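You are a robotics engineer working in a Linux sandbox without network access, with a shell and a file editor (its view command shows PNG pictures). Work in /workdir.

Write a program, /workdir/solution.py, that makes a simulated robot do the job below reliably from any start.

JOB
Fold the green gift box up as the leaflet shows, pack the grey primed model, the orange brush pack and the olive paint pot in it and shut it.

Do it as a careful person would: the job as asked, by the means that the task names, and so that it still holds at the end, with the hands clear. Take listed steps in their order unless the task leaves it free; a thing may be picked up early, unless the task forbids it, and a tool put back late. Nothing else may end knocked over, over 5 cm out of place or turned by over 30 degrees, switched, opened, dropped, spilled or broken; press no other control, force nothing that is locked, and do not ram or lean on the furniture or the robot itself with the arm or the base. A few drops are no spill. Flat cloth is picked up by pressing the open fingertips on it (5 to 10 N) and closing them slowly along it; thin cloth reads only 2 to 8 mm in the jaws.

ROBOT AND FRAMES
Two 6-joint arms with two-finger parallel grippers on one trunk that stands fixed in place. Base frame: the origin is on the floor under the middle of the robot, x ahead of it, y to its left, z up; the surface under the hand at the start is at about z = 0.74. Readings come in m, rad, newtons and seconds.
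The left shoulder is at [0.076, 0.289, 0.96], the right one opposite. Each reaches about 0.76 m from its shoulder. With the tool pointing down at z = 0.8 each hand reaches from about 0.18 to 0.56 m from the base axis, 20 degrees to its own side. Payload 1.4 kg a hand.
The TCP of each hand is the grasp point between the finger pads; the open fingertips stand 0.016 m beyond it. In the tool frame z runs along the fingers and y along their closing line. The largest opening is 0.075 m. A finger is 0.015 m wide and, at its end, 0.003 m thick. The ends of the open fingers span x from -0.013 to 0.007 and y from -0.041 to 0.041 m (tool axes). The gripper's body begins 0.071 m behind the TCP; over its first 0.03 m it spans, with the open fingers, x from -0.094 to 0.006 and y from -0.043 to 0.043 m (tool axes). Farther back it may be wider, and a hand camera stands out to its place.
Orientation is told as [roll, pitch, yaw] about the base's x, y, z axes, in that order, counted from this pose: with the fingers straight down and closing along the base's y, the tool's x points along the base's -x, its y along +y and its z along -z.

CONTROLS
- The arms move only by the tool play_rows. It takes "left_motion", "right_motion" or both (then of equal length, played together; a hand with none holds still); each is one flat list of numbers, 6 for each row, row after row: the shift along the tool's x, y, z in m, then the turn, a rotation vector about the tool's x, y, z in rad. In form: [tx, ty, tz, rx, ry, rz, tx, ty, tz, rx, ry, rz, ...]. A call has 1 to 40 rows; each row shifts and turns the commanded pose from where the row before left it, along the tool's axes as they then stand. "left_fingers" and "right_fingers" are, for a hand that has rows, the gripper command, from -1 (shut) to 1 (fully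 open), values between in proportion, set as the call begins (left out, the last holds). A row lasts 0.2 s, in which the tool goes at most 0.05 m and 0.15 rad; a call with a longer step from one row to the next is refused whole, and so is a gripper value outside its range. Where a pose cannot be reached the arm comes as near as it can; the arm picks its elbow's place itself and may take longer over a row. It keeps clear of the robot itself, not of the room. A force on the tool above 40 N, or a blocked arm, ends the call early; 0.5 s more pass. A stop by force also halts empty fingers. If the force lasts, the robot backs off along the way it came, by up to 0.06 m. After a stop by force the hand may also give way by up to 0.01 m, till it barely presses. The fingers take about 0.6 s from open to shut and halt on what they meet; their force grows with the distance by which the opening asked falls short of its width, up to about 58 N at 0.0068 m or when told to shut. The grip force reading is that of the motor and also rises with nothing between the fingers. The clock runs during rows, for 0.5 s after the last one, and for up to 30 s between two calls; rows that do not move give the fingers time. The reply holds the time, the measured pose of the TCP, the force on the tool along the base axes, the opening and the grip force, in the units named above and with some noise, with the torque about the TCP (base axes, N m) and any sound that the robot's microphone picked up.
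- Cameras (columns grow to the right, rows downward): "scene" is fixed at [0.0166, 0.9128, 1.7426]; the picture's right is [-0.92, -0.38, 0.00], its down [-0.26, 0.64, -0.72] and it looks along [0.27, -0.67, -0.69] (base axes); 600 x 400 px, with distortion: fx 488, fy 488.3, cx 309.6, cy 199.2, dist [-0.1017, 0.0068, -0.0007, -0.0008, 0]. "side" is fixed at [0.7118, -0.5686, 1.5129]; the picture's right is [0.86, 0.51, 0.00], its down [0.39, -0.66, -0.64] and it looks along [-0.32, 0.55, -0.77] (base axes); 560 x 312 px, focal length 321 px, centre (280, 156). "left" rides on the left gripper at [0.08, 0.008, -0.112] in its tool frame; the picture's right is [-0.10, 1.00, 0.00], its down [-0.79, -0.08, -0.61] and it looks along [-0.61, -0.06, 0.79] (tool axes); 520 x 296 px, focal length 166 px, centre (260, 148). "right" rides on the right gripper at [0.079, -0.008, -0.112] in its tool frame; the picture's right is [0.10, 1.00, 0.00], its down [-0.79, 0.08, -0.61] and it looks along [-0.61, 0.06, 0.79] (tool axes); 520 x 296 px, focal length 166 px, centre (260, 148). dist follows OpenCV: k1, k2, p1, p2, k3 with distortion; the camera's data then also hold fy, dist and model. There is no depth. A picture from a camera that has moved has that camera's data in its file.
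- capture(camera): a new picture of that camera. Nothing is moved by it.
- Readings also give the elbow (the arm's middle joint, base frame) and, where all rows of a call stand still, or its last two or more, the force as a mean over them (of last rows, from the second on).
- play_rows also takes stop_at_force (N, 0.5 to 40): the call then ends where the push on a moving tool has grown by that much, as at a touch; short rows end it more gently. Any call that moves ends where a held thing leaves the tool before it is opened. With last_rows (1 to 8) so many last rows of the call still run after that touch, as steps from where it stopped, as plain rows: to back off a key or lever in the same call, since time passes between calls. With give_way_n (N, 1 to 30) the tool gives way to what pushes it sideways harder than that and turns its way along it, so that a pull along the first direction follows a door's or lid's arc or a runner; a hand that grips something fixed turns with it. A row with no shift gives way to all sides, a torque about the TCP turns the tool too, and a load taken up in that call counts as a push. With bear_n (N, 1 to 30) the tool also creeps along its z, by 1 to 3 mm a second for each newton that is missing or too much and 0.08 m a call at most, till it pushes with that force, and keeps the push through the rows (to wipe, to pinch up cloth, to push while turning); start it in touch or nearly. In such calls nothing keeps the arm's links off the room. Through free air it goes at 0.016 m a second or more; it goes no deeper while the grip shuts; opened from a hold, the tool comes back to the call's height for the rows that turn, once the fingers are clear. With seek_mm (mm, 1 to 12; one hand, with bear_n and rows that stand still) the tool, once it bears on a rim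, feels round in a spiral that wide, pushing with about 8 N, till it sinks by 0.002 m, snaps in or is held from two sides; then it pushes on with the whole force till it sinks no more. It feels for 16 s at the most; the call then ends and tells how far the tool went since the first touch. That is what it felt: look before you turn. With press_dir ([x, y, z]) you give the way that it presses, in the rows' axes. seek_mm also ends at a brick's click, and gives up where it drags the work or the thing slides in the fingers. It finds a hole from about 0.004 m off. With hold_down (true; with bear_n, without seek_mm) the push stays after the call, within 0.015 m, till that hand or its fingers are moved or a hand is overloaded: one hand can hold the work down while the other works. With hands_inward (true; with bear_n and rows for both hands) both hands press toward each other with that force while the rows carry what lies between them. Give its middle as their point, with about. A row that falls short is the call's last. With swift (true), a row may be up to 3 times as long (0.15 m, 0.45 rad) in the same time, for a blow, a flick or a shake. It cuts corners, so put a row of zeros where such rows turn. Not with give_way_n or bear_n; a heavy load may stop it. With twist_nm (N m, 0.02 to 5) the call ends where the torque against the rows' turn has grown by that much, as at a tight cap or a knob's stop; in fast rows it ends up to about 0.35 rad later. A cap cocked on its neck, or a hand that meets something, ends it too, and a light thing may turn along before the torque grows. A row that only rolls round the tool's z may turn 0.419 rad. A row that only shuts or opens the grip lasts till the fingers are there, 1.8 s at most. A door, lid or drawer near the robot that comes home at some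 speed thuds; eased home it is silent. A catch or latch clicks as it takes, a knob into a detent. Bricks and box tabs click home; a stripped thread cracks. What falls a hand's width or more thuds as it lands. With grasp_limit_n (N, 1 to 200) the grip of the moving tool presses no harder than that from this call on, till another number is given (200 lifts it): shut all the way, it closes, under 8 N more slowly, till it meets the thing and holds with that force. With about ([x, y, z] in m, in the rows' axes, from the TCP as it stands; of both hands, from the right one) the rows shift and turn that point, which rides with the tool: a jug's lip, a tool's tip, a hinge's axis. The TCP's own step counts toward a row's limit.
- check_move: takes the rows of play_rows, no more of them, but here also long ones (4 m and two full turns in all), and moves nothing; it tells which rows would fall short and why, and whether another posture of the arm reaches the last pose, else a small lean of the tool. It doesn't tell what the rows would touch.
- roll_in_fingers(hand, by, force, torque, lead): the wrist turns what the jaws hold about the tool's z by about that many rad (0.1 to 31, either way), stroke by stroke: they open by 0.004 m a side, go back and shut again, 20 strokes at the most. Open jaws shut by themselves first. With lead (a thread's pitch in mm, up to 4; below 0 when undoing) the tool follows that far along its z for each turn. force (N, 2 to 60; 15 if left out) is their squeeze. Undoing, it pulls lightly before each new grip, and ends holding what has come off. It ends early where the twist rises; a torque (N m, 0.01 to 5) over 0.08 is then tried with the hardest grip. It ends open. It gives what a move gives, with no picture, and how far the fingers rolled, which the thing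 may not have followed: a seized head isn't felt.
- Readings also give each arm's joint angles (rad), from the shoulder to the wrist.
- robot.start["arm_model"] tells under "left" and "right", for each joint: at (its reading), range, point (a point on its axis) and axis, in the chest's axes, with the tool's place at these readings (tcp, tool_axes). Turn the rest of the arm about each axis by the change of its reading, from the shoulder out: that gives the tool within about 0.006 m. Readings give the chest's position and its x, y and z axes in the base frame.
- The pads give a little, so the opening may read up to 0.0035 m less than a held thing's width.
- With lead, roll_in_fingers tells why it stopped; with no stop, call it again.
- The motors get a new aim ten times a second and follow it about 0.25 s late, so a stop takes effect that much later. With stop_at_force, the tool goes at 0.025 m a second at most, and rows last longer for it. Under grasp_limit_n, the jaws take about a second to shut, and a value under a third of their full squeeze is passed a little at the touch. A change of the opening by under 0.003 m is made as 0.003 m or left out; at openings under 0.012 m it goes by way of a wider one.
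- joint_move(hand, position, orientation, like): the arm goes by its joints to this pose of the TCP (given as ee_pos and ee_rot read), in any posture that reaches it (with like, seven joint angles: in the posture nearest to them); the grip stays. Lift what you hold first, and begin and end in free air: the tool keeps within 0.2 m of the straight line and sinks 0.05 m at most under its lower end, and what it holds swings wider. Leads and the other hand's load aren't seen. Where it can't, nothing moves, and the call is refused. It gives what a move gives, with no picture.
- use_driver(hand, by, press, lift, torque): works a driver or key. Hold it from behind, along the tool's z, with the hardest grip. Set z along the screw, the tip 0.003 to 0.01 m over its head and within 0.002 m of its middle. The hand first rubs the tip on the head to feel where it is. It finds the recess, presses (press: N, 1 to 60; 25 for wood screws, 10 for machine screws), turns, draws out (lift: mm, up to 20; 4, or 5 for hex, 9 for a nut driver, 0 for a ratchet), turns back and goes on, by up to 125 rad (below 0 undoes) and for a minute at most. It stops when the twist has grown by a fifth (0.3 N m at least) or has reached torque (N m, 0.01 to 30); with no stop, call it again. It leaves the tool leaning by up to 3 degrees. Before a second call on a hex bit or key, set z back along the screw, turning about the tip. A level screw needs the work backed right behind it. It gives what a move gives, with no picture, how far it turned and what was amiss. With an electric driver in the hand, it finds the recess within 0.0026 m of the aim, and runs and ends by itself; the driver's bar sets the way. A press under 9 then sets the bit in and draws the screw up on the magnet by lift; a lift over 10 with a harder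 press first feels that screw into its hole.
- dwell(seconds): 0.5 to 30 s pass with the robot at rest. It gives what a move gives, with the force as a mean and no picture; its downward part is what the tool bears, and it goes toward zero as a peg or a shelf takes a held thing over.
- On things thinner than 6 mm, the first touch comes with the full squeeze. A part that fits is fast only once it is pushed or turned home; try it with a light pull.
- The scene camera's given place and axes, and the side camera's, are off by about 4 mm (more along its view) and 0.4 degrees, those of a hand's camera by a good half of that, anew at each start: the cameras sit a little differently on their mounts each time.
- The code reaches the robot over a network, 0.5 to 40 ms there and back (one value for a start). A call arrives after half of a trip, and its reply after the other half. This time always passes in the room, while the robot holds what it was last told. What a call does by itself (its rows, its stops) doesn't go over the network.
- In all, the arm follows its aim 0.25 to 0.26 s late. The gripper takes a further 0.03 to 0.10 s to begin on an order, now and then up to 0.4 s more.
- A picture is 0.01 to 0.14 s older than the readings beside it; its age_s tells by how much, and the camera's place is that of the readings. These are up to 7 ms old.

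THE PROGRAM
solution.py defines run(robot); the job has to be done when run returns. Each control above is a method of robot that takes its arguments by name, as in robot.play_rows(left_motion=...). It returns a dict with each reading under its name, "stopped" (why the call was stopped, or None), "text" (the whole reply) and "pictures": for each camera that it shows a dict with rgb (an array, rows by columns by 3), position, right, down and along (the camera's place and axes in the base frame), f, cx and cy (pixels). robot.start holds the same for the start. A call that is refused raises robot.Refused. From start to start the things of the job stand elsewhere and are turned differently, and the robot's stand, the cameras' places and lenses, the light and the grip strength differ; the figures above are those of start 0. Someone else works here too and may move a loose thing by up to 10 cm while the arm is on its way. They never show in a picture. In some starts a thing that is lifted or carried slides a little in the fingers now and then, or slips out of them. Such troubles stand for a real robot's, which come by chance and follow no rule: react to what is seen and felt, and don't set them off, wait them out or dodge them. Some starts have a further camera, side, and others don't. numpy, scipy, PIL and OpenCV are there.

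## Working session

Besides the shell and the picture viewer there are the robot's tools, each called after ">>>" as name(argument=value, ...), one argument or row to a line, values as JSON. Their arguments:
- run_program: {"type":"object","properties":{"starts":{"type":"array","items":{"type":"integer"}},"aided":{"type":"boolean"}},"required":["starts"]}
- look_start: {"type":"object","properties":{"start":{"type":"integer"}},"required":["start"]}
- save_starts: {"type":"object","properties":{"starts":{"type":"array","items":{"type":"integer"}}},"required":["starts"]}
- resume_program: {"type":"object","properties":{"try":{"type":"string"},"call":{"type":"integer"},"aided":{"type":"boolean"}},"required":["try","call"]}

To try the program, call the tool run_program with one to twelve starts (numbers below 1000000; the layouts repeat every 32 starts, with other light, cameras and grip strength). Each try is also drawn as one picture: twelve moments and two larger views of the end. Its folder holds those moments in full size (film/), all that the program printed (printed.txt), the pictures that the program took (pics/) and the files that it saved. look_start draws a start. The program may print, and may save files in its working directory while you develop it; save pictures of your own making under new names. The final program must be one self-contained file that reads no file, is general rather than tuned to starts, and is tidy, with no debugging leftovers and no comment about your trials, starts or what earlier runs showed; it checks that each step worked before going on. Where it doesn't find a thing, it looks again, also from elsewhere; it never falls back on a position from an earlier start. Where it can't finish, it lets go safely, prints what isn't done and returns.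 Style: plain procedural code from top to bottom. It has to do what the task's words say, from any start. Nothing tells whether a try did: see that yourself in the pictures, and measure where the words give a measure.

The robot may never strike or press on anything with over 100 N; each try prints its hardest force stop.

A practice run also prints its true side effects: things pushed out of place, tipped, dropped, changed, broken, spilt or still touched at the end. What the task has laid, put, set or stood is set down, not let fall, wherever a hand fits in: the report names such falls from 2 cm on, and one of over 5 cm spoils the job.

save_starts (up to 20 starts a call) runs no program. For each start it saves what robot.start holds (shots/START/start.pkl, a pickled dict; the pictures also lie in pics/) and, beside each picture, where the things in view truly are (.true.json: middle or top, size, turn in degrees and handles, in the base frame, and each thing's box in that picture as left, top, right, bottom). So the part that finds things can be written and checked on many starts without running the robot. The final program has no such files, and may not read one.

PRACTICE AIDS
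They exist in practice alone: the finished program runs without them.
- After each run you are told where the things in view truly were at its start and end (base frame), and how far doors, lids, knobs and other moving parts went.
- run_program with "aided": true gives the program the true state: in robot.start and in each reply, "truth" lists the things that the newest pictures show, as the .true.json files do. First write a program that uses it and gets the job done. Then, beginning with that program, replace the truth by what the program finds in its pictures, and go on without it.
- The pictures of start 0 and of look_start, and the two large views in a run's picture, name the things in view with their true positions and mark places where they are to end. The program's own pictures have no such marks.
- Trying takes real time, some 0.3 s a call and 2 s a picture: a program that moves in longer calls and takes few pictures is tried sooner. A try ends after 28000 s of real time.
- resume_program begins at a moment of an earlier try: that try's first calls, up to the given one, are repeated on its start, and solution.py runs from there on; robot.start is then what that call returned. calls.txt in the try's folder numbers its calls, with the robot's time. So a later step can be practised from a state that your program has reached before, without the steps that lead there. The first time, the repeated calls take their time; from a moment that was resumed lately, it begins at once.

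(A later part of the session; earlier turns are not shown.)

```bash
cd /workdir; cat src/g_survey.py src/h_look.py; cat dev/shim.py dev/r2.py; cat tmp/lib.py
```

```text
# ---------------------------------------------------------------- the table and what stands on it

CELL, CORNER = 0.004, np.array([0.1, -0.8])
CELLS = np.stack(np.meshgrid(np.arange(0.1, 0.9, CELL), np.arange(-0.8, 0.8, CELL), TABLE, indexing='ij'), -1)[:, :, 0]
LEANING, LOW_THINGS = 0.3, 0.06


def look_up(chart, points):
    return chart[tuple(np.clip((points[..., k] - CORNER[k]) / CELL + 0.5, 0, chart.shape[k] - 1).astype(int) for k in (0, 1))]


def wall_gap(S, b):
    """Least distance from spheres to the leaflet's stand, which leans back, and to low things that must stay in their place."""
    height = b[..., 2] - TABLE
    return (np.minimum(look_up(S.tall, b) + LEANING * height, np.maximum(look_up(S.low, b), height - LOW_THINGS)) - b[..., 3]).min(-1)


def distance_to(mask):
    return (ndimage.distance_transform_edt(~mask) - ndimage.distance_transform_edt(mask)) * CELL if mask.any() else np.ones(mask.shape)


def map_table(S, views):
    """Finds the table's near edge and what stands at its back; gives the cells at which something other than bare table or card is seen."""
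    bare, seen = np.zeros((2,) + CELLS.shape[:2])
    for view in views:
        uv = pixels(view, CELLS)
        (red, green, blue), clear = np.moveaxis(sample(view.rgb, uv), -1, 0) + 1, sample(view.clear, uv) > 0.9
        white = (green > 125) & (np.abs(red - blue) < 0.045 * green) & (np.abs(2 * green - red - blue) < 0.08 * green)
        plain = ndimage.binary_closing(clear & (white | (sample(view.green, uv) > 0.1) & (green > 70)), iterations=2)
        parts = ndimage.label(ndimage.binary_opening(plain, iterations=2))[0]
        bare += np.isin(parts, parts[(CELLS[..., 0] < 0.52) & (parts > 0)])
        seen += clear
    near = (np.abs(CELLS[0, :, 1]) < 0.5) & bare.any(0)
    S.edge = np.percentile(CELLS[(bare > 0).argmax(0), 0, 0][near], 50)
    taken = ndimage.binary_opening((bare < 0.3 * seen) | (seen == 0) & (CELLS[..., 0] > 0.55), iterations=2) & (CELLS[..., 0] > S.edge + 0.03)
    parts = ndimage.label(taken)[0]
    tall = taken & np.isin(parts, parts[-1])
    S.tall = distance_to(tall)
    return taken & ~tall


def make_item(size, rims, colour):
    """size: of its body (m); rims: the heights at which its outline shows on the near and on the far side."""
    half = np.array(size) / 2
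    if size[0] == size[1]:
        outward = turn(2, np.arange(20) * np.pi / 10)[..., 0]
        rim = outward * half[0]
    else:
        sides = [(x, s, 0, s) for x in np.linspace(-0.85, 0.85, 8) for s in (1, -1)] + [(s, y, s, 0) for y in (-0.6, -0.2, 0.2, 0.6) for s in (1, -1)]
        rim, outward = np.c_[np.array(sides)[:, :2] * half[:2], np.zeros(24)], np.c_[np.array(sides)[:, 2:], np.zeros(24)]
    return SimpleNamespace(size=size, rim=rim, outward=outward, rims=rims, colour=colour)


ITEMS = {'model': make_item((0.1, 0.05, 0.033), (0.003, 0.019), lambda r, g, b: -np.log(g) - 2 * (np.abs(r - g) + np.abs(g - b)) / g),
         'brush pack': make_item((0.1, 0.03, 0.02), (0, 0.02), lambda r, g, b: np.clip(1.5 * (r - g) / r - 0.1, 0, 0.3)),
         'paint pot': make_item((0.032, 0.032, 0.033), (0.033, 0.033),
                                lambda r, g, b: np.log(g) + 2.5 * np.clip((r - b) / g, 0, 0.1) - 2 * np.maximum(np.abs(r - g) / g - 0.05, 0))}
BARREL = 0.034


def outline_contrast(views, images, item, poses, reach, surplus=0.0):
    """For each pose, how much the item's colour falls off across the outline that the item would have there; surplus weighs what is more than enough."""
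    points, outward, total, weight = np.float32(carried(item.rim, poses)), np.float32(item.outward @ inverse(lying(poses)[0])), 0, len(item.rim) / 3
    for view, image in zip(views, images):
        p = points + UP * np.where(((view.position - points) * outward).sum(-1) > 0, *item.rims)[..., None]
        (inner, a), (outer, b) = [np.moveaxis(sample(image, pixels(view, p + d * outward)), -1, 0) for d in (-reach, reach)]
        fall = np.clip(inner - outer, -0.1, 0.2) + surplus * np.clip(inner - outer - 0.2, 0, 1)
        total, weight = total + (fall * (a * b > 0.99)).sum(-1), weight + (a * b > 0.99).sum(-1)
    return total / weight / 0.2


def find_item(S, views, name, middle, spans):
    """The pose within spans (m) of the pose middle at which an item's outline shows best, and how well (0 to 1); the model's barrel points along its x."""
    item, found, pose = ITEMS[name], [], np.array(middle, float)
    images = [np.dstack([item.colour(*cv2.split(view.rgb + 10)), view.clear]) for view in views]
    turning, spacing = item.size[0] > item.size[1], 0.01 if len(views) > 2 else 0.006
    poses = np.stack(grid(*[m + np.arange(-span, span + 1e-6, spacing) for m, span in zip(middle, spans)], np.arange(0, np.pi * turning + 0.01, 27 * spacing)), 1)
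    poses = poses[(look_up(S.tall, poses) > 0.01) & (poses[:, 0] > S.edge)]
    coarse = outline_contrast(views, images, item, poses, 0.9 * spacing)
    for _ in range(6):
        for size, reach in ((0.003, 0.005), (0.0015, 0.003), (0.0005, 0.0025)):
            steps = size * np.arange(-3, 4)
            near = pose + np.stack(grid(steps, steps, 20 * steps if turning else [0]), 1)
            fine = outline_contrast(views, images, item, near, reach, 0.2)
            pose = np.average(near[fine > fine.max() - 0.02], 0) if size < 0.001 else near[fine.argmax()]
        found.append((outline_contrast(views, images, item, pose[None], reach)[0], *pose))
        pose = poses[coarse.argmax()]
        coarse[length(poses[:, :2] - pose[:2]) < 0.02] = -1
    quality, *pose = max(found)
    if name == 'model':
        sign, y, x = np.meshgrid((1, -1), np.arange(-12, 12.1), np.arange(60, 80, 2.0), indexing='ij')
        points = carried(np.stack([sign * x, y, 0 * x + 26], -1).reshape(-1, 3) / 1000, pose)
        colour, clear = np.moveaxis([sample(image, pixels(view, points)).reshape(2, 25, -1, 2) for view, image in zip(views, images)], -1, 0)
        ridge = np.clip(np.minimum(colour[:, :, 4:-4] - colour[:, :, :-8], colour[:, :, 4:-4] - colour[:, :, 8:]), -0.02, 0.1) * (clear[:, :, 4:-4] > 0.99)
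        ends = ridge.mean(-1).max(-1).sum(0)
        pose[2] = wrap(pose[2] + np.pi * (ends[1] > ends[0] + 0.03 * np.cos(pose[2] - middle[2]) * (len(views) == 1)))
    return np.array(pose), quality


def shape_of(name, pose):
    long, wide, high = ITEMS[name].size
    if name == 'model':
        hull = [(x, y, 8, 14) for x in (-37, -12, 12, 37) for y in (-12, 12)]
        body = np.array(hull + [(-10, 0, 21, 13), (50, 0, 26, 5), (66, 0, 26, 5), (81, 0, 26, 5)]) / 1000
    else:
        body = spheres([(x, 0, high - wide / 2) for x in np.linspace(wide - long, long - wide, 5) / 2], 0.56 * wide)
    return np.c_[carried(body[:, :3], pose), body[:, 3]]


def item_spheres(S, without=None):
    return [shape_of(name, pose) for name, pose in S.items.items() if name != without]


def from_box(S, local):
    return np.r_[carried([np.r_[local[:2], 0]], S.box)[0, :2], S.box[2] + local[2]]
# ---------------------------------------------------------------- looking

# For the left hand (the right one mirrors them): the camera's place, the point looked at, and the heading.
ROOM_VIEWS = (((0.36, 0.33, 1.08), (0.45, 0.12), -80), ((0.24, 0.22, 1.1), (0.42, 0.05), -30), ((0.25, 0.1, 1.12), (0.6, 0.1), 0),
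              ((0.36, 0.12, 1.08), (0.45, 0.25), 70), ((0.25, 0.33, 1.1), (0.38, 0.36), 10))
# The same, with the camera's place and the point looked at counted from the box.
BLANK_VIEWS = (((-0.12, 0.2, 0.3), (0, 0.02), -50), ((0.04, 0.2, 0.24), (0.02, 0.06), -110), ((-0.15, 0.04, 0.2), (-0.02, 0.06), 0),
               ((0, 0, 0.24), (0.02, 0.1), 70), ((-0.04, 0.02, 0.22), (0.06, -0.04), -40))
BOX_VIEWS = (((-0.12, 0.22, 0.31), (0, 0.01), -50), ((0.03, 0.24, 0.27), (0, 0), -95), ((-0.16, 0.05, 0.3), (0, 0), -10))


def tour(S, places, origin=(0, 0, 0)):
    views = []
    for hand, side in SIDE.items():
        if len(places) > 1:
            route(S, OTHER[hand], home(OTHER[hand]))
        for eye, target, heading in places:
            views += view_from(S, hand, np.add(origin, np.multiply(eye, [1, side, 1])), np.add(origin[:2], np.multiply(target, [1, side])), side * heading)
    return views


def over_box(S):
    return np.r_[card_points(S.box, S.folds).mean(0)[:2], TABLE]


def take_bearings(S, places, near_box):
    """Looks at the flat blank from many places and calibrates both arms on it; gives the views."""
    for _ in range(3):
        views = tour(S, places, over_box(S) if near_box else (0, 0, 0))
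        guesses = [(S.box, (0.125, 0.125, 0.6))] if near_box else [((0.47, 0.15, yaw), (0.2, 0.35, np.pi / 2)) for yaw in (0, np.pi)]
        boxes = [search_box(views[1::3], S.folds, *guess, 0.025) for guess in guesses]
        sightings = max([[seen for seen in (sight_blank(S, view, box) for view in views) if seen] for box in boxes], key=len)
        if all(sum(seen.hand == hand for seen in sightings) >= 2 for hand in SIDE) and np.percentile(calibrate(S, S.rounds + [sightings]), 85) < 8:
            S.rounds.append(sightings)
            for view in views:
                place_camera(S, view)
            return views
    raise GiveUp('the flat blank was not found')


def spot_items(S, views, names):
    for name in names:
        pose, quality = find_item(S, views, name, (0.5, 0, 0), (0.3, 0.46))
        S.items.pop(name, None)
        if quality > 0.5:
            S.items[name] = pose


def seek_item(S, name):
    """Looks for an item all over the table, from other places each time."""
    for places in (ROOM_VIEWS[1::3], ROOM_VIEWS[::2], ROOM_VIEWS):
        spot_items(S, tour(S, places), [name])
        if name in S.items:
            return
    raise GiveUp(f'the {name} was not found')


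def survey(S):
    views = take_bearings(S, ROOM_VIEWS, False)
    low = map_table(S, views)
    spot_items(S, views[1::2] + views[-2:-1], ITEMS)
    for name in ITEMS:
        if name not in S.items:
            seek_item(S, name)
    for x, y, _, radius in np.concatenate(item_spheres(S)):
        low &= length(CELLS[..., :2] - [x, y]) > radius + 0.04
    S.low = distance_to(ndimage.binary_opening(low, iterations=3))
    S.surveyed = True


def look(S):
    """Finds the box's pose and the angles of its creases anew."""
    views = []
    for places in BOX_VIEWS:
        views += tour(S, [places], over_box(S))
        fit = fit_folded(S, views, S.box, S.folds)
        if fit.found.sum() < 0.65 * fit.due.sum():
            other = fit_folded(S, views, search_box(views, S.folds, S.box, (0.12, 0.12, 0.7), 0.015), S.folds)
            fit = max(fit, other, key=lambda f: f.merit)
        if fit.found.sum() > max(0.6 * fit.due.sum(), 45):
            break
    if fit.found.sum() < max(0.45 * fit.due.sum(), 30):
        raise GiveUp('the box was lost from sight')
    S.box = fit.box
    S.folds.update({name: fit.folds[name] for name in S.creased})


def glance(S, hand):
    """Checks from where a hand is that the box is still in its place."""
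    fit = fit_card([take_view(S, hand)], S.box, S.folds, np.r_[0.004, 0.004, 0.02, np.full(len(HINGES), 0.02)], (0.001, 0.003), (6, 4, 3, 2))
    if fit.due.sum() > 20 and fit.found.sum() < 0.3 * fit.due.sum():
        raise Miss('the box is not where it was')
    return fit


def flap_offset(S, hand, folds):
    """How far a hand sees the middle of the flap from where these folds would put it."""
    spread = np.r_[0.003, 0.003, 0.02, np.radians([6 if name in ('lid', 'flap') else 1 for name in HINGES])]
    fit = fit_card([take_view(S, hand)], S.box, folds, spread, (0.0003, 0.001), (14, 10, 7, 5, 3, 2))
    (p, A), (q, B) = crease_frame(fit.box, fit.folds, 'flap', True), crease_frame(S.box, folds, 'flap', True)
    return np.clip(p - q + 0.026 * (A - B)[:, 0], -0.025, 0.025)


def begin(robot):
    S = SimpleNamespace(robot=robot, reply=robot.start, white={}, offset={}, mount={}, command={}, adrift=set(), sounds='', rounds=[], surveyed=False,
                        box=np.array([0.45, 0.15, 0]), folds={name: 0.0 for name in HINGES + ['roll']}, creased=set(), items={}, packed={},
                        edge=0.15, tall=0.55 - CELLS[..., 0], low=np.ones(CELLS.shape[:2]))
    for hand in SIDE:
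        (p, R), picture = read_pose(S, hand), robot.start['pictures'][hand]
        S.mount[hand] = (picture['position'] - p) @ R, R.T @ np.c_[picture['right'], picture['down'], picture['along']]
        S.offset[hand], S.command[hand] = np.zeros(6), read_joints(S, hand)
    S.given_mount = dict(S.mount)
    return S


# ================= dev shim
import pickle, time, os, traceback
np.set_printoptions(precision=3, suppress=True, linewidth=200)
class Spy:
    def __init__(s, r): s.r = r; s.start = r.start; s.Refused = r.Refused; s.truth = {}; s.log = open('log.txt', 'a'); s.read = open('readings.txt', 'a'); s.note(r.start); s.n = 0
    def note(s, r):
        for t in r.get('truth', []):
            s.truth[t['name'].replace('green gift box', '').strip() or 'box'] = dict(t, time=r.get('time'))
    def __getattr__(s, n):
        def f(**k):
            r = getattr(s.r, n)(**k); s.note(r); s.n += 1; s.last = r
            if n != 'capture': print(s.n, f"{r['time']:.1f}", n, *[f"{h[0]} {np.array(r[h + '_ee_pos']) * 1e3 // 1} F{np.round(r[h + '_contact_force'])} w{r[h + '_gripper_width'] * 1e3:.1f}" for h in SIDE], r.get('heard', ''), file=s.read, flush=True)
            for l in r.get('text', '').split('\n'):
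                if l.strip() and not l.startswith(('time', 'left_', 'right_', 'chest', 'left joints', 'right joints', 'truth', 'taken', 'stops so far')): print('  >>', n, r.get('time'), l[:200], file=s.log, flush=True)
            return r
        return f
def dump(S, name):
    pickle.dump({**{k: v for k, v in S.__dict__.items() if k not in ('robot', 'reply')}, 'when': S.reply['time']}, open(name + '.pkl', 'wb'))
def load(robot, path):
    return SimpleNamespace(robot=robot, reply=robot.start, **pickle.load(open(path, 'rb')))
_take_view = take_view
def take_view(S, hand):
    view = _take_view(S, hand)
    os.makedirs('views', exist_ok=True)
    pickle.dump(dict(reply={k: v for k, v in S.reply.items() if k not in ('text', 'pictures', 'truth')}, shot=S.robot.last, hand=hand, command=dict(S.command), offset=dict(S.offset), mount=dict(S.mount), given=S.given_mount, box=S.box, folds=dict(S.folds),
                     creased=set(S.creased), truth=dict(S.robot.truth), white=dict(S.white)), open(f'views/{len(os.listdir("views")):03d}.pkl', 'wb'))
    return view
SHORT={'near side':'NS','far side':'FS','near front ear':'NF','far front ear':'FF','near back ear':'NB','far back ear':'FB','front wall':'FW','wall top':'WT','inner wall':'IW','back wall':'BW','lid':'LID','near wing':'NW','far wing':'FWi','flap':'FL'}
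def tname(n): return n.replace('near','left').replace('far','right').replace('wing','lid wing').replace('flap','lid flap')
def say(S, *a):
    print(f"{S.reply['time']:.0f}s", *a, file=S.robot.log, flush=True)
def report(S):
    T = S.robot.truth; s = f"box {S.box[0]:.3f} {S.box[1]:.3f} {np.degrees(wrap(S.box[2])):.0f}"
    if 'box' in T:
        s += ' off ' + str(np.r_[(S.box[:2] - T['box']['centre'][:2]) * 1e3, np.degrees(wrap(S.box[2] - np.radians(T['box']['yaw'])))].round(1))
    for n, k in SHORT.items():
        t = T.get(tname(n), {}).get('now')
        if n in S.creased or abs((t or 0) - S.folds[n]) > 14 and t is not None: s += f" {k}={S.folds[n]:.0f}" + ('' if t is None or abs(t - S.folds[n]) < 2.5 else f"({t:.0f})")
    return s
def traced(name, after=None):
    f = globals()[name]
    def g(S, *a, **k):
        if not after: say(S, name, *[x.round(3) if isinstance(x, np.ndarray) else x for x in a if isinstance(x, (str, int, np.ndarray))])
        try: r = f(S, *a, **k)
        except (Miss, GiveUp) as e:
            if not getattr(e, 'told', 0): say(S, '!!', type(e).__name__, e, [x.name + ':' + str(x.lineno) for x in traceback.extract_tb(e.__traceback__) if x.name != 'g'][:4]); e.told = 1
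            raise
        if after: say(S, ' ', name, after(S, r, *a))
        return r
    globals()[name] = g
for n in ('raise_far_side', 'raise_near_side', 'press_side', 'fold_ear', 'raise_front', 'straighten', 'roll_in', 'raise_back', 'twist', 'shut', 'slide', 'carry_item', 'rake', 'seek_item', 'move_box', 'let_go'): traced(n)
traced('look', lambda S, r: report(S))
traced('take_bearings', lambda S, r, *a: f"{len(S.rounds[-1])} {report(S)} " + str({h[0]: np.degrees(S.offset[h]).round(1).tolist() for h in SIDE}))
traced('survey', lambda S, r: f"edge {S.edge:.3f} " + str({n: p.round(3).tolist() for n, p in S.items.items()}))
traced('prepare', lambda S, r, *a: ' '.join(f'{w.hand[0]}{w.index}:{w.score:.2f}' for w in r))
traced('best_place', lambda S, r, *a: f'{r[0]:.2f} {r[1]}')
traced('sight_item', lambda S, r, h, n, sp: f'{r*1e3:.0f} {S.items[n]}')
traced('glance', lambda S, r, h: f'{r.found.sum():.0f}/{r.due.sum():.0f} {((r.box - S.box) * [1e3, 1e3, 57]).round(1)}')

_until = until; _until.__defaults__ = (4, look)
def until(S, *a, **k):
    dump(S, f"s{S.robot.n:04d}"); return _until(S, *a, **k)
def start_no(): return os.getcwd().split('_start')[-1]
def find_state(robot):
    import glob
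    for f in sorted(glob.glob(f'/workdir/runs/*_start{start_no()}/s*.pkl'))[::-1]:
        if os.path.getsize(f) and abs(pickle.load(open(f, 'rb')).get('when', -9) - robot.start['time']) < 0.35: return f
SNAPS = []
def snap(S, label='', cams=('scene', 'side')):
    ims = []; keep = S.reply
    for c in cams:
        try: p = S.robot.capture(camera=c)['pictures'][c]
        except Exception: continue
        A = np.c_[p['right'], p['down'], p['along']]; l = (np.r_[S.box[:2], TABLE + 0.06] - p['position']) @ A; u, v = p['f'] * l[:2] / l[2] + [p['cx'], p['cy']]; r = p['f'] * 0.2 / l[2]
        ims.append(cv2.warpAffine(np.uint8(p['rgb']), np.array([[120 / r, 0, 120 - u * 120 / r], [0, 120 / r, 120 - v * 120 / r]]), (240, 240), flags=cv2.INTER_CUBIC))
    im = np.concatenate(ims); cv2.putText(im, str(label), (2, 14), 0, 0.5, (255, 255, 0)); SNAPS.append(im)
    rows = [np.concatenate((SNAPS[k:k + 6] + [0 * im] * 6)[:6], 1) for k in range(0, len(SNAPS), 6)]; cv2.imwrite('snaps.png', np.concatenate(rows)[..., ::-1])
    T = S.robot.truth; b = T.get('box'); M = turn(2, S.box[2]); out = []
    for h in SIDE:
        p, f = felt(S, h); out.append(f"{h[0]} {((p - lying(S.box)[1]) @ M * 1e3).round().astype(int)} f{(f @ M).round(1)}")
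    say(S, label, f"box {b['centre'][0]:.3f} {b['centre'][1]:.3f} {b['centre'][2]:.3f} {b['yaw']:.0f}", *[f"{SHORT[n]}{T[tname(n)]['now']:.0f}" for n in WATCH if tname(n) in T], *out)
WATCH = ['back wall', 'lid', 'flap', 'near wing', 'far wing', 'near back ear', 'far back ear']
def go(robot, first=0, last=99, state=None):
    robot = Spy(robot); S = load(robot, state or find_state(robot)) if first else begin(robot); t = time.time()
    try:
        for k, stage in list(enumerate(STAGES))[first:last + 1]:
            dump(S, f'stage{k}'); say(S, f'## {k} {stage.__name__} call {robot.n} real {time.time() - t:.0f}'); stage(S)
        dump(S, f'stage{k + 1}'); let_go(S); print('done', stage.__name__, robot.n, report(S))
    except (GiveUp, Miss) as e:
        print('gave up', stage.__name__, e, report(S)); dump(S, 'end')
    except Exception:
        print(traceback.format_exc()[-600:]); dump(S, 'end')
    return S
_play, _steer = play, steer
TR = [0]
traced('flap_offset', lambda S, r, *a: (r @ turn(2, S.box[2]) * 1e3).round(1))
def play(S, goals, *a, **k):
    _play(S, goals, *a, **k)
    if TR[0]:
        TR[0] += 1
        if TR[0] % 2: snap(S, TR[0] // 2, ('side',))
def steer(S, parts):
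    for (way, _), e in zip(parts, ERR): way.poses[0] = way.poses[0] + turn(2, S.box[2]) @ e / 1000
    ERR[:] = 0
    TR[0] = 1; _steer(S, parts); TR[0] = 0
    if len(parts[0][1]) > 2: raise GiveUp('enough')
ERR = np.array([(0, 2, 4), (0, -3, -4)])
def run(robot): go(robot, 10, 10, f'/workdir/runs/092_start{start_no()}/stage10.pkl')
import glob,pickle,sys,time,os
exec('\n\n'.join(open(f).read() for f in sorted(glob.glob('/workdir/src/*.py'))))
np.set_printoptions(precision=3,suppress=True,linewidth=200)
from PIL import Image
def rundir(n): return sorted(glob.glob(f'/workdir/runs/{n:03d}*' if isinstance(n,int) else f'/workdir/runs/{n}*'))[0]
def recs(n): return [pickle.load(open(f,'rb')) for f in sorted(glob.glob(rundir(n)+'/views/*.pkl'))]
def state_of(r):
    S=SimpleNamespace(white=dict(r['white']),offset=dict(r['offset']),mount=dict(r['mount']),given_mount=r['given'],box=r['box'],folds=dict(r['folds']),creased=set(r['creased']),command=r['command'],reply=r['reply'],items={})
    return S
def view_of(S,r):
    S.command=r['command']; S.robot=SimpleNamespace(capture=lambda camera:r['shot']); return take_view(S,r['hand'])
def sheet(ims,cols,name='/workdir/tmp/a.png',scale=1):
    h,w=ims[0].shape[:2]; o=np.zeros((h*((len(ims)-1)//cols+1),w*cols,3),np.uint8)
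    for k,im in enumerate(ims):
        im=np.clip(im,0,255); o[k//cols*h:k//cols*h+h,k%cols*w:k%cols*w+w]=im if im.ndim==3 else im[...,None]
    if scale!=1: o=cv2.resize(o,None,fx=scale,fy=scale,interpolation=cv2.INTER_AREA if scale<1 else cv2.INTER_CUBIC)
    Image.fromarray(o).save(name)
def true_box(r):
    t=r['truth']['box']; return np.r_[t['centre'][:2],np.radians(t['yaw'])]
def draw(view,box,folds,reach=3):
    im=np.clip(view.rgb,0,255).astype(np.uint8).copy(); im=cv2.resize(im,None,fx=2,fy=2,interpolation=cv2.INTER_CUBIC)
    e=expected_edges(view,frames(box,folds)); o=edge_offsets(view,e,reach)
    for uv,d in zip(e.uv,o): cv2.circle(im,tuple(np.int32((uv*2+0.5)*16)),16,(255,0,0) if np.isnan(d) else (255,255,0) if abs(d)>1 else (0,0,255),-1,shift=4)
    return im
def surveyed(n):
    R=recs(n)[:12]; S=state_of(R[0]); S.white={}
    V=[view_of(S,r) for r in R]
    box=search_box(V[:2]+V[3::5],S.folds,np.array([0.47,0.17,0]),(0.2,0.3,np.pi),0.025)
    seen=[s for s in (sight_blank(S,v,box) for v in V) if s]
    for s in seen: s.box=box
    calibrate(S,[seen])
    for v in V: place_camera(S,v)
    S.truth=R[-1]['truth']
    return S,V
TN={'model':'grey primed model','brush pack':'orange brush pack','paint pot':'olive paint pot'}
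def gauge(S,tb,t):
    """true item -> calibrated frame via the box"""
    a=S.box[2]-tb[2]; return np.r_[S.box[:2]+turn(2,a)[:2,:2]@(np.array(t['centre'][:2])-tb[:2]),np.radians(t['yaw'])+a]
def item_error(S,tb,truth,n,pose):
    t=gauge(S,tb,truth[TN[n]]); t[2]-=np.pi/2*(n=='model'); d=(pose[:2]-t[:2])@turn(2,t[2] if n!='paint pot' else 0)[:2,:2]*1e3
    a=np.degrees(wrap(pose[2]-t[2])); return d.round().astype(int),round(a if n=='model' else (a+90)%180-90) if n!='paint pot' else 0
import json
EDGE={**{s:0.2 for s in (11,16)},**{s:0.235 for s in (2,6,7,9,14,21,22,23,24,26,28,30,31)},**{s:0.285 for s in (0,1,4,5,10,12,13,27,29)},**{s:0.34 for s in (3,8,15,17,18,19,20,25)}}
def layout(s):
    T={}
    for f in glob.glob(f'/workdir/shots/{s}/pics/*.true.json'):
        d=json.load(open(f)); T.update({t['name']:t for t in (d if isinstance(d,list) else d['things'])})
    st=pickle.load(open(f'/workdir/shots/{s}/start.pkl','rb')); S=begin(SimpleNamespace(start=st)); S.edge=EDGE[s]; S.tall=np.ones_like(S.low)
    P=lambda t:np.r_[t['centre'][:2],np.radians(t['yaw'])]
    S.box=P(T['green gift box'])
    for n,t in TN.items():
        p=P(T[t])
        if n=='model': p[2]-=np.pi/2; p[:2]-=0.016*np.array([np.cos(p[2]),np.sin(p[2])])
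        S.items[n]=p
    S.T=T
    return S
SHORT={'near side':'NS','far side':'FS','near front ear':'NF','far front ear':'FF','near back ear':'NB','far back ear':'FB','front wall':'FW','wall top':'WT','inner wall':'IW','back wall':'BW','lid':'LID','near wing':'NW','far wing':'FWi','flap':'FL'}
def tname(n): return n.replace('near','left').replace('far','right').replace('wing','lid wing').replace('flap','lid flap')
def true_folds(r): return {'roll':0,**{n:r['truth'].get(tname(n),{}).get('now',r['folds'][n]) for n in HINGES}}
def looks(n):
    """groups of consecutive views taken with the same guess"""
    R=recs(n); G=[]
    for r in R:
        if G and np.array_equal(G[-1][-1]['box'],r['box']) and G[-1][-1]['folds']==r['folds'] and r['shot']['pictures'][r['hand']]['position'][2]>0.97 and G[-1][-1]['shot']['pictures'][G[-1][-1]['hand']]['position'][2]>0.97: G[-1].append(r)
        else: G.append([r])
    return [g for g in G if len(g) in (2,4,6) and g[0]['hand']!=g[-1]['hand']]
def errs(S,fit,r):
    T=true_folds(r); return ' '.join(f"{SHORT[n]}{fit.folds[n]-T[n]:+.0f}" for n in HINGES if n in S.creased and abs(fit.folds[n]-T[n])>3)
def state(n,name,t=None):
    S=SimpleNamespace(**pickle.load(open(rundir(n)+f'/{name}.pkl','rb'))); S.reply=recs(n)[-1]['reply']; return S
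def at(n,t): return min(recs(n),key=lambda r:abs(r['reply']['time']-t))
def item_marks(im,v,name,p,k=2):
    it=ITEMS[name]; P=carried(it.rim,p); o=it.outward@lying(p)[0].T; P=P+UP*np.where(((v.position-P)*o).sum(-1)>0,*it.rims)[:,None]
    for uv in pixels(v,P): cv2.circle(im,tuple(np.int32((uv+.5)*k)),2,(255,0,255),-1)
    return im
def why(S,ways,box,hand,things=(),top=3):
    points,R,tips,forces=poses=moved(ways.poses,ways.box,box)
    true=backward(hand, points - apply(R, tips), R); joints=np.stack(aim(S,hand,*poses),1)
    lag=length(np.diff(forward(hand,joints)[0],axis=1))[:,0]; jr=joint_room(joints).min(1)/0.15
    joints[:,0]=true; sh=balls(hand,joints,ways.opening); bulk=sh[:,0,:,FINGER_BALLS:]
    T={'joint':jr,'lag':(0.108-lag)/0.02,'body':(body_gap(hand,sh).min(1)-0.005)/0.02,'over':((bulk[...,2]-bulk[...,3]).min(-1)-TABLE-0.008)/0.012,'wall':wall_gap(S,sh[:,0])/0.01,'things':gap(sh[:,0],np.concatenate([NOTHING,*things]))/0.01,'room':ways.room[:,None]+0*jr,
       'backing':np.where((forces[..., 2] < -2.5) & (points[..., 2] < TABLE + 0.07), points[..., 0] - S.edge, 1)/0.025}
    tot=np.min([v.min(1) for v in T.values()],0)
    for k in np.argsort(-tot)[:top]: print(' ',hand,k,f'{tot[k]:.2f}',{n:(round(float(v[k].min()),2),int(v[k].argmin())) for n,v in T.items() if v[k].min()<0.8})
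```

```bash
cd /workdir; cat src/i_items.py src/j_box.py; cat tmp/ed.py
```

```text
# ---------------------------------------------------------------- handling the items

GENTLE = 10
ASIDE = -0.215


def item_ways(S, name):
    """Ways to take an item across its width, with the jaws opened generously or just enough. Steps: near, at, lifted, over the box's rim."""
    (long, wide, _), pose, sets = ITEMS[name].size, S.items[name], []
    lines, tilts = (range(0, 180, 15), [0]) if long == wide else ([0], (0, -9, 9, -16, 16))
    line, flip, lean, tilt = grid(np.radians(lines), (1, -1), np.radians(range(-54, 55, 9)), tilts)
    axes, height = turn(2, pose[2] + np.pi / 2 + line), 0.006 + 0.007 * np.abs(np.sin(lean)) + wide / 2 * np.abs(sin(tilt))
    origin = lying(pose)[1] + axes[..., 1] * 0.008 * np.tan(lean)[:, None] + UP * height[:, None]
    for spare in (0.022, 0.012):
        ways = make_ways(S, SIDE, [(origin, axes)] * 4, [step(0, 25, back=40), step(0, 0), step(0, 25), step(0, 64)], flip, lean,
                         0.5 * np.abs(lean) + np.abs(tilt) / 40 + 0.3 * (spare < 0.02), wide + spare, tilt)
        ways.box = pose
        sets.append(keep_off_card(S, ways, [0, 1], opening=ways.opening))
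    return sets


def transfer(S, name, goals):
    """The score, the way and the goal that best take an item from where it lies to one of the goals, each given with its cost."""
    things = item_spheres(S, name) + [shape_of(other, from_box(S, local)) - [0, 0, 0, 0.002] for other, local in S.packed.items()]
    things, best, top = [b - [0, 0, 0, 0.004] for b in things], (0, None, None), -9
    for ways in item_ways(S, name):
        grips = options(S, [ways], ways.box, things)[:60]
        chosen = [way.index for way in grips]
        for goal, cost in goals if grips else ():
            there = SimpleNamespace(hands={way.hand for way in grips}, box=goal, poses=moved([a[chosen] for a in ways.poses], ways.box, goal), states=ways.states,
                                    opening=ITEMS[name].size[1] + 0.008, room=np.ones(len(grips)), cost=np.zeros(len(grips)))
            for end in options(S, [keep_off_card(S, there, [1], opening=there.opening, margin=-0.002)], goal, things):
                way, score = grips[end.index], min(end.score, grips[end.index].score)
                if end.hand == way.hand and score - way.cost - cost > top:
                    best, top = (score, way, goal), score - way.cost - cost
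    return best


def places_aside(S, name):
    """Free places on the table to the right of where the box is folded, each with its cost."""
    poses = np.stack(grid(np.arange(S.edge + 0.04, 0.6, 0.02), np.arange(-0.46, 0, 0.02), np.radians(range(-180, 180, 30))), 1)
    own = shape_of(name, (0, 0, 0))
    b = np.dstack([carried(own[:, :3] - TABLE * UP, poses), np.tile(own[:, 3], (len(poses), 1))])
    card = spheres(card_points(S.box, S.folds), 0)
    room = np.min([gap(b, np.concatenate([card, *item_spheres(S, name)])), wall_gap(S, b), (b[..., 0] - b[..., 3]).min(1) - S.edge + 0.01], 0)
    cost = 8 * np.maximum(0.04 - room, 0) + 5 * np.maximum((b[..., 1] + b[..., 3]).max(1) - ASIDE + 0.01, 0) + 0.3 * length(poses[:, :2] - S.items[name][:2])
    cost += 0.05 * np.abs(wrap(poses[:, 2] - S.items[name][2])) + 2 * np.maximum(length(poses[:, :2] - shoulder('right')[:2]) - 0.44, 0)
    order = np.argsort(np.where(room > 0.012, cost, 9))
    return [(poses[k], cost[k]) for k in np.r_[order[:8], order[8:400:25]] if room[k] > 0.012]


def places_in_box(S, name):
    """The model goes along the back wall, the brush pack along the front wall, and the pot beside the pack."""
    if name == 'model':
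        spots = [(-s * BARREL / 2, y, 90 - 90 * s, 0.033 - y) for y in (0.031, 0.026) for s in (1, -1)]
    elif name == 'brush pack':
        spots = [(-0.021 * s, -0.028, yaw, 0) for s in (1, -1) for yaw in (0, 180)]
    else:
        spots = [(-0.055 * np.sign(S.packed['brush pack'][0]), -0.026, yaw, 0) for yaw in range(0, 360, 20)]
    return [(from_box(S, (x, y, np.radians(yaw))), 30 * cost) for x, y, yaw, cost in spots]


def sight_item(S, hand, name, span):
    """Finds an item from close by, near where it was thought to be; gives how far off it was (m, with its turn)."""
    old, (pose, quality) = S.items[name], find_item(S, [take_view(S, hand)], name, S.items[name], (span, span))
    if quality < (0.42 if length(pose[:2] - old[:2]) < 0.015 else 0.5):
        del S.items[name]
        raise Miss(f'the {name} is not where it was')
    if name != 'model':
        pose[2] = old[2] + (name == 'brush pack') * wrap(2 * (pose[2] - old[2])) / 2
    S.items[name] = pose
    return length(pose[:2] - old[:2]) + 0.05 * abs(wrap(pose[2] - old[2]))


def rake(S, name):
    """Draws an item that is too far off to be taken toward the robot, with the fingertips set down behind it."""
    pose, sets = S.items[name], []
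    for hand in SIDE:
        heading, lean = grid(np.arctan2(*(pose[:2] - shoulder(hand)[:2])[::-1]) + np.radians([0, -15, 15]), np.radians([30, 36, 42, 48]))
        axes, body = turn(2, heading - np.pi / 2), shape_of(name, pose)[:8]
        beyond = (axes[..., 1] @ (body[:, :3] - lying(pose)[1]).T).max(1) + body[0, 3] + 0.012
        places = [(lying(pose)[1] + axes[..., 1] * (beyond - d)[:, None], axes) for d in (-0.008, -0.008, 0.02, 0.085, 0.07)]
        steps = [step(0, 65), step(0, 11), step(0, 9), step(0, 9, along=-1.5), step(0, 65)]
        sets.append(make_ways(S, [hand], places, steps, -np.ones(len(lean)), lean, lean / 2, 0.025))
    for way in options(S, sets, S.box, item_spheres(S, name))[:1]:
        make_room(S, way)
        arrive(S, way)
        if sight_item(S, way.hand, name, 0.11) < 0.012:
            follow(S, way, [1], 0.012, fix=1)
            follow(S, way, [2, 3, 4], 0.01)
            S.items[name] = pose - 0.06 * np.r_[(way.poses[0][0] - way.poses[0][4])[:2], 0] / 0.078
            sight_item(S, way.hand, name, 0.05)
        return
    raise GiveUp(f'the {name} is out of reach')


def set_down(S, name, way, load, boxed):
    """Carries a held item to the place way.at, lowers it till it stands, and lets go."""
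    hand = way.hand
    route(S, hand, joints_of(S, way, [2 + boxed])[1][0], load=load)
    follow(S, way, [2 + boxed], fix=2)
    if width(S, hand) < 0.012:
        raise Miss(f'the {name} slipped out')
    if boxed:
        glance(S, hand)
    rest = joints_of(S, way, [2 + boxed, 2, 1])[1]
    play(S, {hand: S.command[hand] + rest[1:] - rest[0]}, (0.012, 0.006), still=1)
    play(S, {hand: [S.command[hand]]}, still=3, jaws=width(S, hand) + 0.01)
    S.items[name] = way.at
    play(S, {hand: S.command[hand] + rest[1::-1] - rest[2]}, 0.012)
    follow(S, way, [3], 0.015)


def carry_item(S, name, way, goal, boxed):
    """Takes an item and sets it down at goal, or back in its place if the way there is barred."""
    hand, way.at = way.hand, S.items[name]
    make_room(S, way)
    arrive(S, way)
    if sight_item(S, hand, name, 0.11) > 0.02:
        return
    way.at = S.items[name]
    follow(S, way, [0], 0.012, fix=1)
    if sight_item(S, hand, name, 0.02) > 0.01:
        return
    way.at = origin = S.items.pop(name)
    follow(S, way, [1], 0.012, fix=1)
    play(S, {hand: [S.command[hand]]}, still=6, jaws=0, grasp_limit_n=GENTLE)
    if not 0.014 < width(S, hand) < ITEMS[name].size[1] + 0.008:
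        raise Miss(f'the {name} is not between the fingers')
    (p, R), body = forward(hand, joints_of(S, way, [1])[0][0] + S.offset[hand]), shape_of(name, origin)
    load = np.c_[(body[:, :3] - p) @ R, body[:, 3]]
    follow(S, way, [2], 0.012)
    way.at = goal
    try:
        set_down(S, name, way, load, boxed)
    except Miss:
        if name in S.items or width(S, hand) < 0.012:
            raise
        settle(S, hand)
        way.at = origin
        set_down(S, name, way, load, False)
    sight_item(S, hand, name, 0.02)


def in_the_way(S, name):
    if name not in S.items:
        seek_item(S, name)
    b = shape_of(name, S.items[name])
    return (b[:, 1] + b[:, 3]).max() > ASIDE + 0.02


def set_aside(S, names):
    """Sets the first of these items that can be taken down out of the way."""
    plans = [(*transfer(S, name, places_aside(S, name)), name) for name in names]
    score, way, goal, name = max(plans, key=lambda plan: min(plan[0], 0.4))
    if score > 0.2:
        carry_item(S, name, way, goal, False)
    else:
        rake(S, max(names, key=lambda name: S.items[name][0]))


def is_packed(S, name):
    if name not in S.items and name not in S.packed:
        seek_item(S, name)
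    if name in S.items:
        local = np.r_[(S.items[name] - S.box)[:2] @ turn(2, S.box[2])[:2, :2], S.items[name][2] - S.box[2]]
        body = shape_of(name, local)
        if (np.abs(body[:, :2]) + 0.85 * body[:, 3:] < [0.083, 0.064]).all():
            S.packed[name] = local
            del S.items[name]
    return name in S.packed


def pack(S, name):
    score, way, goal = transfer(S, name, places_in_box(S, name))
    if score > 0.1:
        carry_item(S, name, way, goal, True)
    else:
        set_aside(S, [name])
# ---------------------------------------------------------------- moving the box

ENOUGH = 0.45


def usual_place(S, stage):
    """Where both hands reach best for the sides (stage 0), the walls (1) and the lid (2)."""
    x, y, yaw = ((0.41, 0.085, 33), (0.4, 0.04, -5), (0.42, 0.04, 17))[stage]
    return np.array([max(x, S.edge + 0.105), y, np.radians(yaw)])


def best_place(S, tasks, usual):
    """The pose of the box, not far from the usual one, at which the hardest of these jobs is easiest."""
    things, known, best = item_spheres(S), {}, (0, 0, 0)

    def merit(k):
        if k not in known:
            score = min(choose(S, task, usual + np.multiply(k, [0.015, 0.02, 0.12]), things)[0] for task in tasks)
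            known[k] = min(score, 0.7) - 0.025 * length(k), score
        return known[k]

    moves = sorted(zip(*grid(range(-4, 4), range(-3, 3), range(-3, 3))), key=length)
    for k in moves:
        if 0.7 - 0.025 * length(k) < merit(best)[0] or (len(known) > 90 and merit(best)[1] > 0.25):
            break
        best = max(best, k, key=merit)
    return merit(best)[1], usual + np.multiply(best, [0.015, 0.02, 0.12])


def box_path(S, goal):
    """Poses that lead the box to goal, turning it about the middle of the card."""
    middle = (over_box(S) - lying(S.box)[1]) @ turn(2, S.box[2])
    ends = [np.r_[carried([middle], pose)[0, :2], yaw] for pose, yaw in ((S.box, S.box[2]), (goal, S.box[2] + wrap(goal[2] - S.box[2])))]
    return np.array([np.r_[carried([-middle], pose)[0, :2], pose[2]] for pose in np.linspace(*ends, 5)])


def path_room(S, path):
    points, things = card_points(S.box, S.folds, 'outline'), np.concatenate([NOTHING, *item_spheres(S)])
    rooms = [min(card_room(S, points, pose), gap(spheres(moved_points(S, card_points(S.box, S.folds), pose), 0), things) / 0.012) for pose in path]
    return min(rooms[1:]) - min(rooms[0] - 0.3, 0)


def slide_holds(S, path):
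    """Two holds, well apart, with which the hands can slide the card along path; None if there are none."""
    spots = np.array([(x, y, 0) for x in (0, -60, 60) for y in (-155, -100, -40, 40, 100, 165, 240)]) / 1000
    k, line, flip, lean = grid(np.arange(len(spots)), np.arange(4) * np.pi / 4, (1, -1), np.radians([0, -18, 18, -34, 34, -47, 47]))
    points = carried(spots, path)[:, k]
    steps = [step(0, 60), step(0, 11), step(0, 3, push=(0, -4))] + [step(0, 3, push=(0, -11))] * 7 + [step(0, 3), step(0, 60)]
    ways = make_ways(S, SIDE, [(points[j], turn(2, line)) for j in (0, 0, 0, 0, 0, 1, 2, 3, 4, 4, 4, 4)], steps, flip, lean, 0.3 * np.abs(lean), 0.0, low_corner=True)
    heading = np.gradient(points, axis=0).transpose(1, 0, 2)
    ways.poses[3][:, 4:9] += 4.6 * heading / np.maximum(length(heading), 0.002)[..., None]
    best = {}
    for way in options(S, [keep_off_card(S, ways, [0, 3], margin=0.003)], S.box, item_spheres(S)):
        best.setdefault((way.hand, k[way.index]), []).append(way)
    pairs = []
    for a, b in ((a, b) for (h, i), A in best.items() for (g, j), B in best.items() if h < g and length(spots[i] - spots[j]) > 0.11 for a in A[:2] for b in B[:2]):
        score = min(a.score, b.score, *[(gap(a.shape[:, j].reshape(-1, 4), b.shape[:, j]) - 0.015) / 0.03 for j in (3, 6, 9)])
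        pairs.append((score > 0.25, score - a.cost - b.cost + 2 * min(length(a.poses[0][3] - b.poses[0][3]), 0.25), len(pairs), (a, b)))
    return max(pairs)[3] if pairs and max(pairs)[0] else None


def slide(S, goal):
    """Slides the card toward goal under the fingertips of both hands, as far as they reach in one stroke."""
    change = np.r_[(goal - S.box)[:2], wrap(goal[2] - S.box[2])]
    middle, most = box_path(S, goal), min(1.2, 0.8 / max(abs(change[2]), 0.01))
    for share in most * np.array([1, 0.8, 0.6, 0.4, 0.25]):
        for aside in ((0, 0), (-0.03, 0), (0, -0.04), (-0.06, 0), (0.03, 0), (-0.03, -0.06), (0, 0.04))[:1 if share > 0.9 else None]:
            pivot = np.r_[over_box(S)[:2] + share * (moved_points(S, over_box(S), middle[-1]) - over_box(S))[:2] + aside, S.box[2] + share * change[2]]
            path = box_path(S, np.r_[carried([(lying(S.box)[1] - over_box(S)) @ turn(2, S.box[2])], pivot)[0, :2], pivot[2]])
            holds = path_room(S, path) > 0.2 and slide_holds(S, path)
            if holds:
                for way in holds:
                    make_room(S, way)
                    pin(S, way)
                together(S, [(way, range(4, 12)) for way in holds], [0.015] + [0.006] * 4 + [0.015, 0.025, 0.03])
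                S.box = path[3] + 0.3 * (path[4] - path[3])
                return
    raise GiveUp('the blank cannot be slid to where it can be folded')


def drag(S, goal):
    """Draws the box to goal by a wall that stands; False if none can be held all the way."""
    path, sets = box_path(S, goal), []
    for name in ['front wall'] if S.folds['inner wall'] > 60 else [name for name in SIDES if S.folds[name] > 60]:
        grip = [step(-3.3, 25, back=back) if name == 'front wall' else polar(S.folds[name], 28, back=back) for back in [55] + [0] * 5 + [55]]
        ways = crease_ways(S, name, grip, (0, -25, 25), range(-30, 31, 15), 0.04)
        keep_off_card(S, ways, [1], [name, 'wall top', 'inner wall', 'near front ear', 'far front ear'], 0.04)
        ways.poses = moved(ways.poses, S.box, path[[0, 0, 1, 2, 3, 4, 4]])
        sets.append(ways)
    for way in options(S, sets, S.box, item_spheres(S))[:1] if path_room(S, path) > 0 else ():
        if way.score > 0.25:
            make_room(S, way)
            arrive(S, way)
            follow(S, way, [1], fix=1)
            grip_card(S, way, 1)
            follow(S, way, range(2, 6), 0.012, fix=1)
            play(S, {way.hand: [S.command[way.hand]]}, still=2, jaws=0.035)
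            follow(S, way, [6])
            S.box = path[-1]
            return True
    return False


def move_box(S, goal):
    for _ in range(10):
        if length((goal - S.box)[:2]) < 0.008 and abs(wrap(goal[2] - S.box[2])) < 0.06:
            return
        if not drag(S, goal):
            slide(S, goal)
        look(S)


def bring_blank(S):
    look(S)
    move_box(S, best_place(S, [sweep_job(S), near_side_job(S)], usual_place(S, 0))[1])
    take_bearings(S, BLANK_VIEWS, True)


def prepare(S, stage, make, *details):
    """The ways to do a job, after the box is moved to a better place for it if need be."""
    for _ in range(3):
        task = make(S, *details)
        score, ways = choose(S, task, S.box, item_spheres(S))
        if score >= ENOUGH:
            break
        better, goal = best_place(S, [task], usual_place(S, stage))
        if better < score + 0.12 and score > 0.1 or better <= 0:
            break
        move_box(S, goal)
        ways = []
    if not ways:
        score, ways = choose(S, make(S, *details), S.box, item_spheres(S))
    if not ways:
        raise GiveUp('the hands do not reach the box as they must')
    for way in ways:
        make_room(S, way)
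    return ways
def sub(p,a,b,n=1):
    p='/workdir/src/'+p if '/' not in p else p
    s=open(p).read(); assert s.count(a)>=1,(p,a); open(p,'w').write(s.replace(a,b) if n==0 else s.replace(a,b,n))
def redef(p,name,text):
    import re
    p='/workdir/src/'+p; s=open(p).read(); a=s.index(f'def {name}('); m=re.search(r'\n\n\n(?=\S)',s[a:]); b=a+m.start() if m else len(s.rstrip('\n'))
    open(p,'w').write(s[:a]+text.strip('\n')+s[b:])
```

```bash
cd /workdir; for n in 102 103; do echo $n; grep -v 'stops so far' runs/${n}*/log.txt | cut -c1-200 | tail -22; done
```

```text
102
1293s ## 10 shut_box call 0 real 0
1293s shut
1293s   best_place 0.80 [0.42  0.04  0.297]
1293s move_box [0.42  0.04  0.297]
1308s   look box 0.416 0.045 18 off [-0.4 15.1  2.5] NB=90 FB=89 BW=19 LID=-4(-1) NW=90 FWi=90 FL=64(60)
1311s   prepare l2:0.80 r0:0.80
1340s 1 box 0.416 0.030 0.741 15 BW90 LID66 FL60 NW89 FWi90 NB90 FB90 l [-1 49 56] f[-0.2 -2.4 -4.4] r [  0 -99 108] f[-0.3 -0.4  0.3]
1340s   flap_offset [-0.1 -7.3 -9.9]
1342s 1 box 0.416 0.030 0.741 15 BW90 LID66 FL60 NW89 FWi90 NB90 FB90 l [-1 49 56] f[-0.2 -2.4 -4.4] r [  0 -94  94] f[-0.   0.1 -0.3]
1345s 2 box 0.416 0.030 0.741 15 BW90 LID66 FL64 NW89 FWi90 NB90 FB90 l [ 0 49 56] f[-0.3 -2.4 -4.4] r [  0 -86  88] f[-0.1  0.6 -0.7]
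1347s 1 box 0.416 0.030 0.741 15 BW88 LID74 FL78 NW89 FWi90 NB90 FB90 l [-1 50 51] f[-0.1 -4.7 -2.8] r [  2 -75  81] f[-0.   2.1 -1.4]
1349s 2 box 0.416 0.031 0.741 15 BW86 LID82 FL61 NW89 FWi89 NB89 FB89 l [-2 51 46] f[-0.  -6.5 -3.1] r [  0 -68  77] f[ 0.2  5.7 -2.1]
1352s 3 box 0.417 0.026 0.741 15 BW88 LID85 FL54 NW88 FWi89 NB90 FB90 l [ 0 45 40] f[-0.1 -3.3 -3.8] r [ -1 -49  72] f[-0.3 -0.6  0.1]
1354s 4 box 0.417 0.026 0.741 15 BW89 LID85 FL47 NW88 FWi89 NB90 FB90 l [ 0 45 38] f[-0.1 -2.  -6.9] r [  1 -60  67] f[-0.5 -0.5  0.3]
1356s 5 box 0.417 0.026 0.741 15 BW90 LID86 FL35 NW88 FWi89 NB90 FB90 l [ 0 45 38] f[-0.2 -1.2 -9.7] r [  1 -68  61] f[-0.1 -1.  -0.6]
1358s 6 box 0.417 0.026 0.741 15 BW90 LID87 FL28 NW88 FWi89 NB90 FB90 l [ 0 45 40] f[  0.3  -3.  -15.9] r [ -1 -83  52] f[-0.2  0.5 -0.2]
1358s !! GiveUp enough ['shut:1814', 'steer:2021']
103
1293s ## 10 shut_box call 0 real 0
1293s shut
1293s   best_place 0.80 [0.42  0.04  0.297]
1293s move_box [0.42  0.04  0.297]
1307s   look box 0.416 0.046 18 off [-0.4 14.4  2.8] NB=90 FB=89 BW=20 LID=-5(-0) NW=90 FWi=90 FL=65(60)
1311s   prepare l2:0.80 r0:0.80
1340s 1 box 0.416 0.031 0.741 15 BW90 LID57 FL60 NW89 FWi90 NB90 FB90 l [-1 53 63] f[ 0.  -3.  -4.6] r [   1 -105  104] f[-0.2  0.  -0.5]
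1340s   flap_offset [ 0.2  0.4 13.3]
1342s 1 box 0.416 0.031 0.741 15 BW90 LID62 FL60 NW89 FWi90 NB90 FB90 l [-1 51 59] f[ 0.1 -1.9 -3.9] r [   0 -105  103] f[-0.   0.1 -0.7]
1342s   flap_offset [ 0.1 -5.3  0.3]
1344s 1 box 0.416 0.031 0.741 15 BW90 LID62 FL60 NW89 FWi90 NB90 FB90 l [-1 51 59] f[ 0.1 -1.9 -3.9] r [  1 -97  98] f[ 0.3  0.3 -0.3]
1346s 2 box 0.416 0.031 0.741 15 BW90 LID63 FL66 NW89 FWi90 NB90 FB90 l [ 0 51 58] f[ 0.1 -1.9 -3.7] r [  1 -89  92] f[-0.   0.9 -0.8]
1348s 1 box 0.416 0.032 0.741 15 BW89 LID66 FL87 NW89 FWi90 NB90 FB90 l [-1 50 58] f[ 0.1 -2.4 -1.7] r [  0 -75  86] f[ 0.   1.8 -1.2]
1351s 2 box 0.416 0.032 0.741 15 BW88 LID68 FL108 NW89 FWi90 NB90 FB90 l [-1 51 57] f[ 0.4 -4.9 -3.8] r [ -1 -66  73] f[ 0.1  2.7 -0.3]
1353s 3 box 0.416 0.035 0.741 15 BW86 LID82 FL92 NW88 FWi89 NB89 FB89 l [ 0 54 44] f[-0.1 -4.2 -6.6] r [  2 -68  64] f[ 0.1  3.6 -0.4]
1356s 4 box 0.415 0.036 0.741 15 BW88 LID95 FL85 NW88 FWi88 NB90 FB89 l [ 1 55 33] f[-0.4 -1.3 -3.9] r [  0 -63  62] f[-0.1 -0.1 -0.2]
1358s 5 box 0.415 0.036 0.741 15 BW88 LID95 FL85 NW88 FWi88 NB90 FB89 l [ 0 56 34] f[-0.8 -1.3 -4.2] r [ -1 -74  51] f[-0.3 -0.5  0.6]
1360s 6 box 0.415 0.036 0.741 15 BW88 LID95 FL85 NW88 FWi88 NB90 FB90 l [-1 57 35] f[-1.2 -2.4 -7.1] r [ -1 -84  49] f[-0.1  0.   0.4]
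1360s !! GiveUp enough ['shut:1814', 'steer:2021']
```

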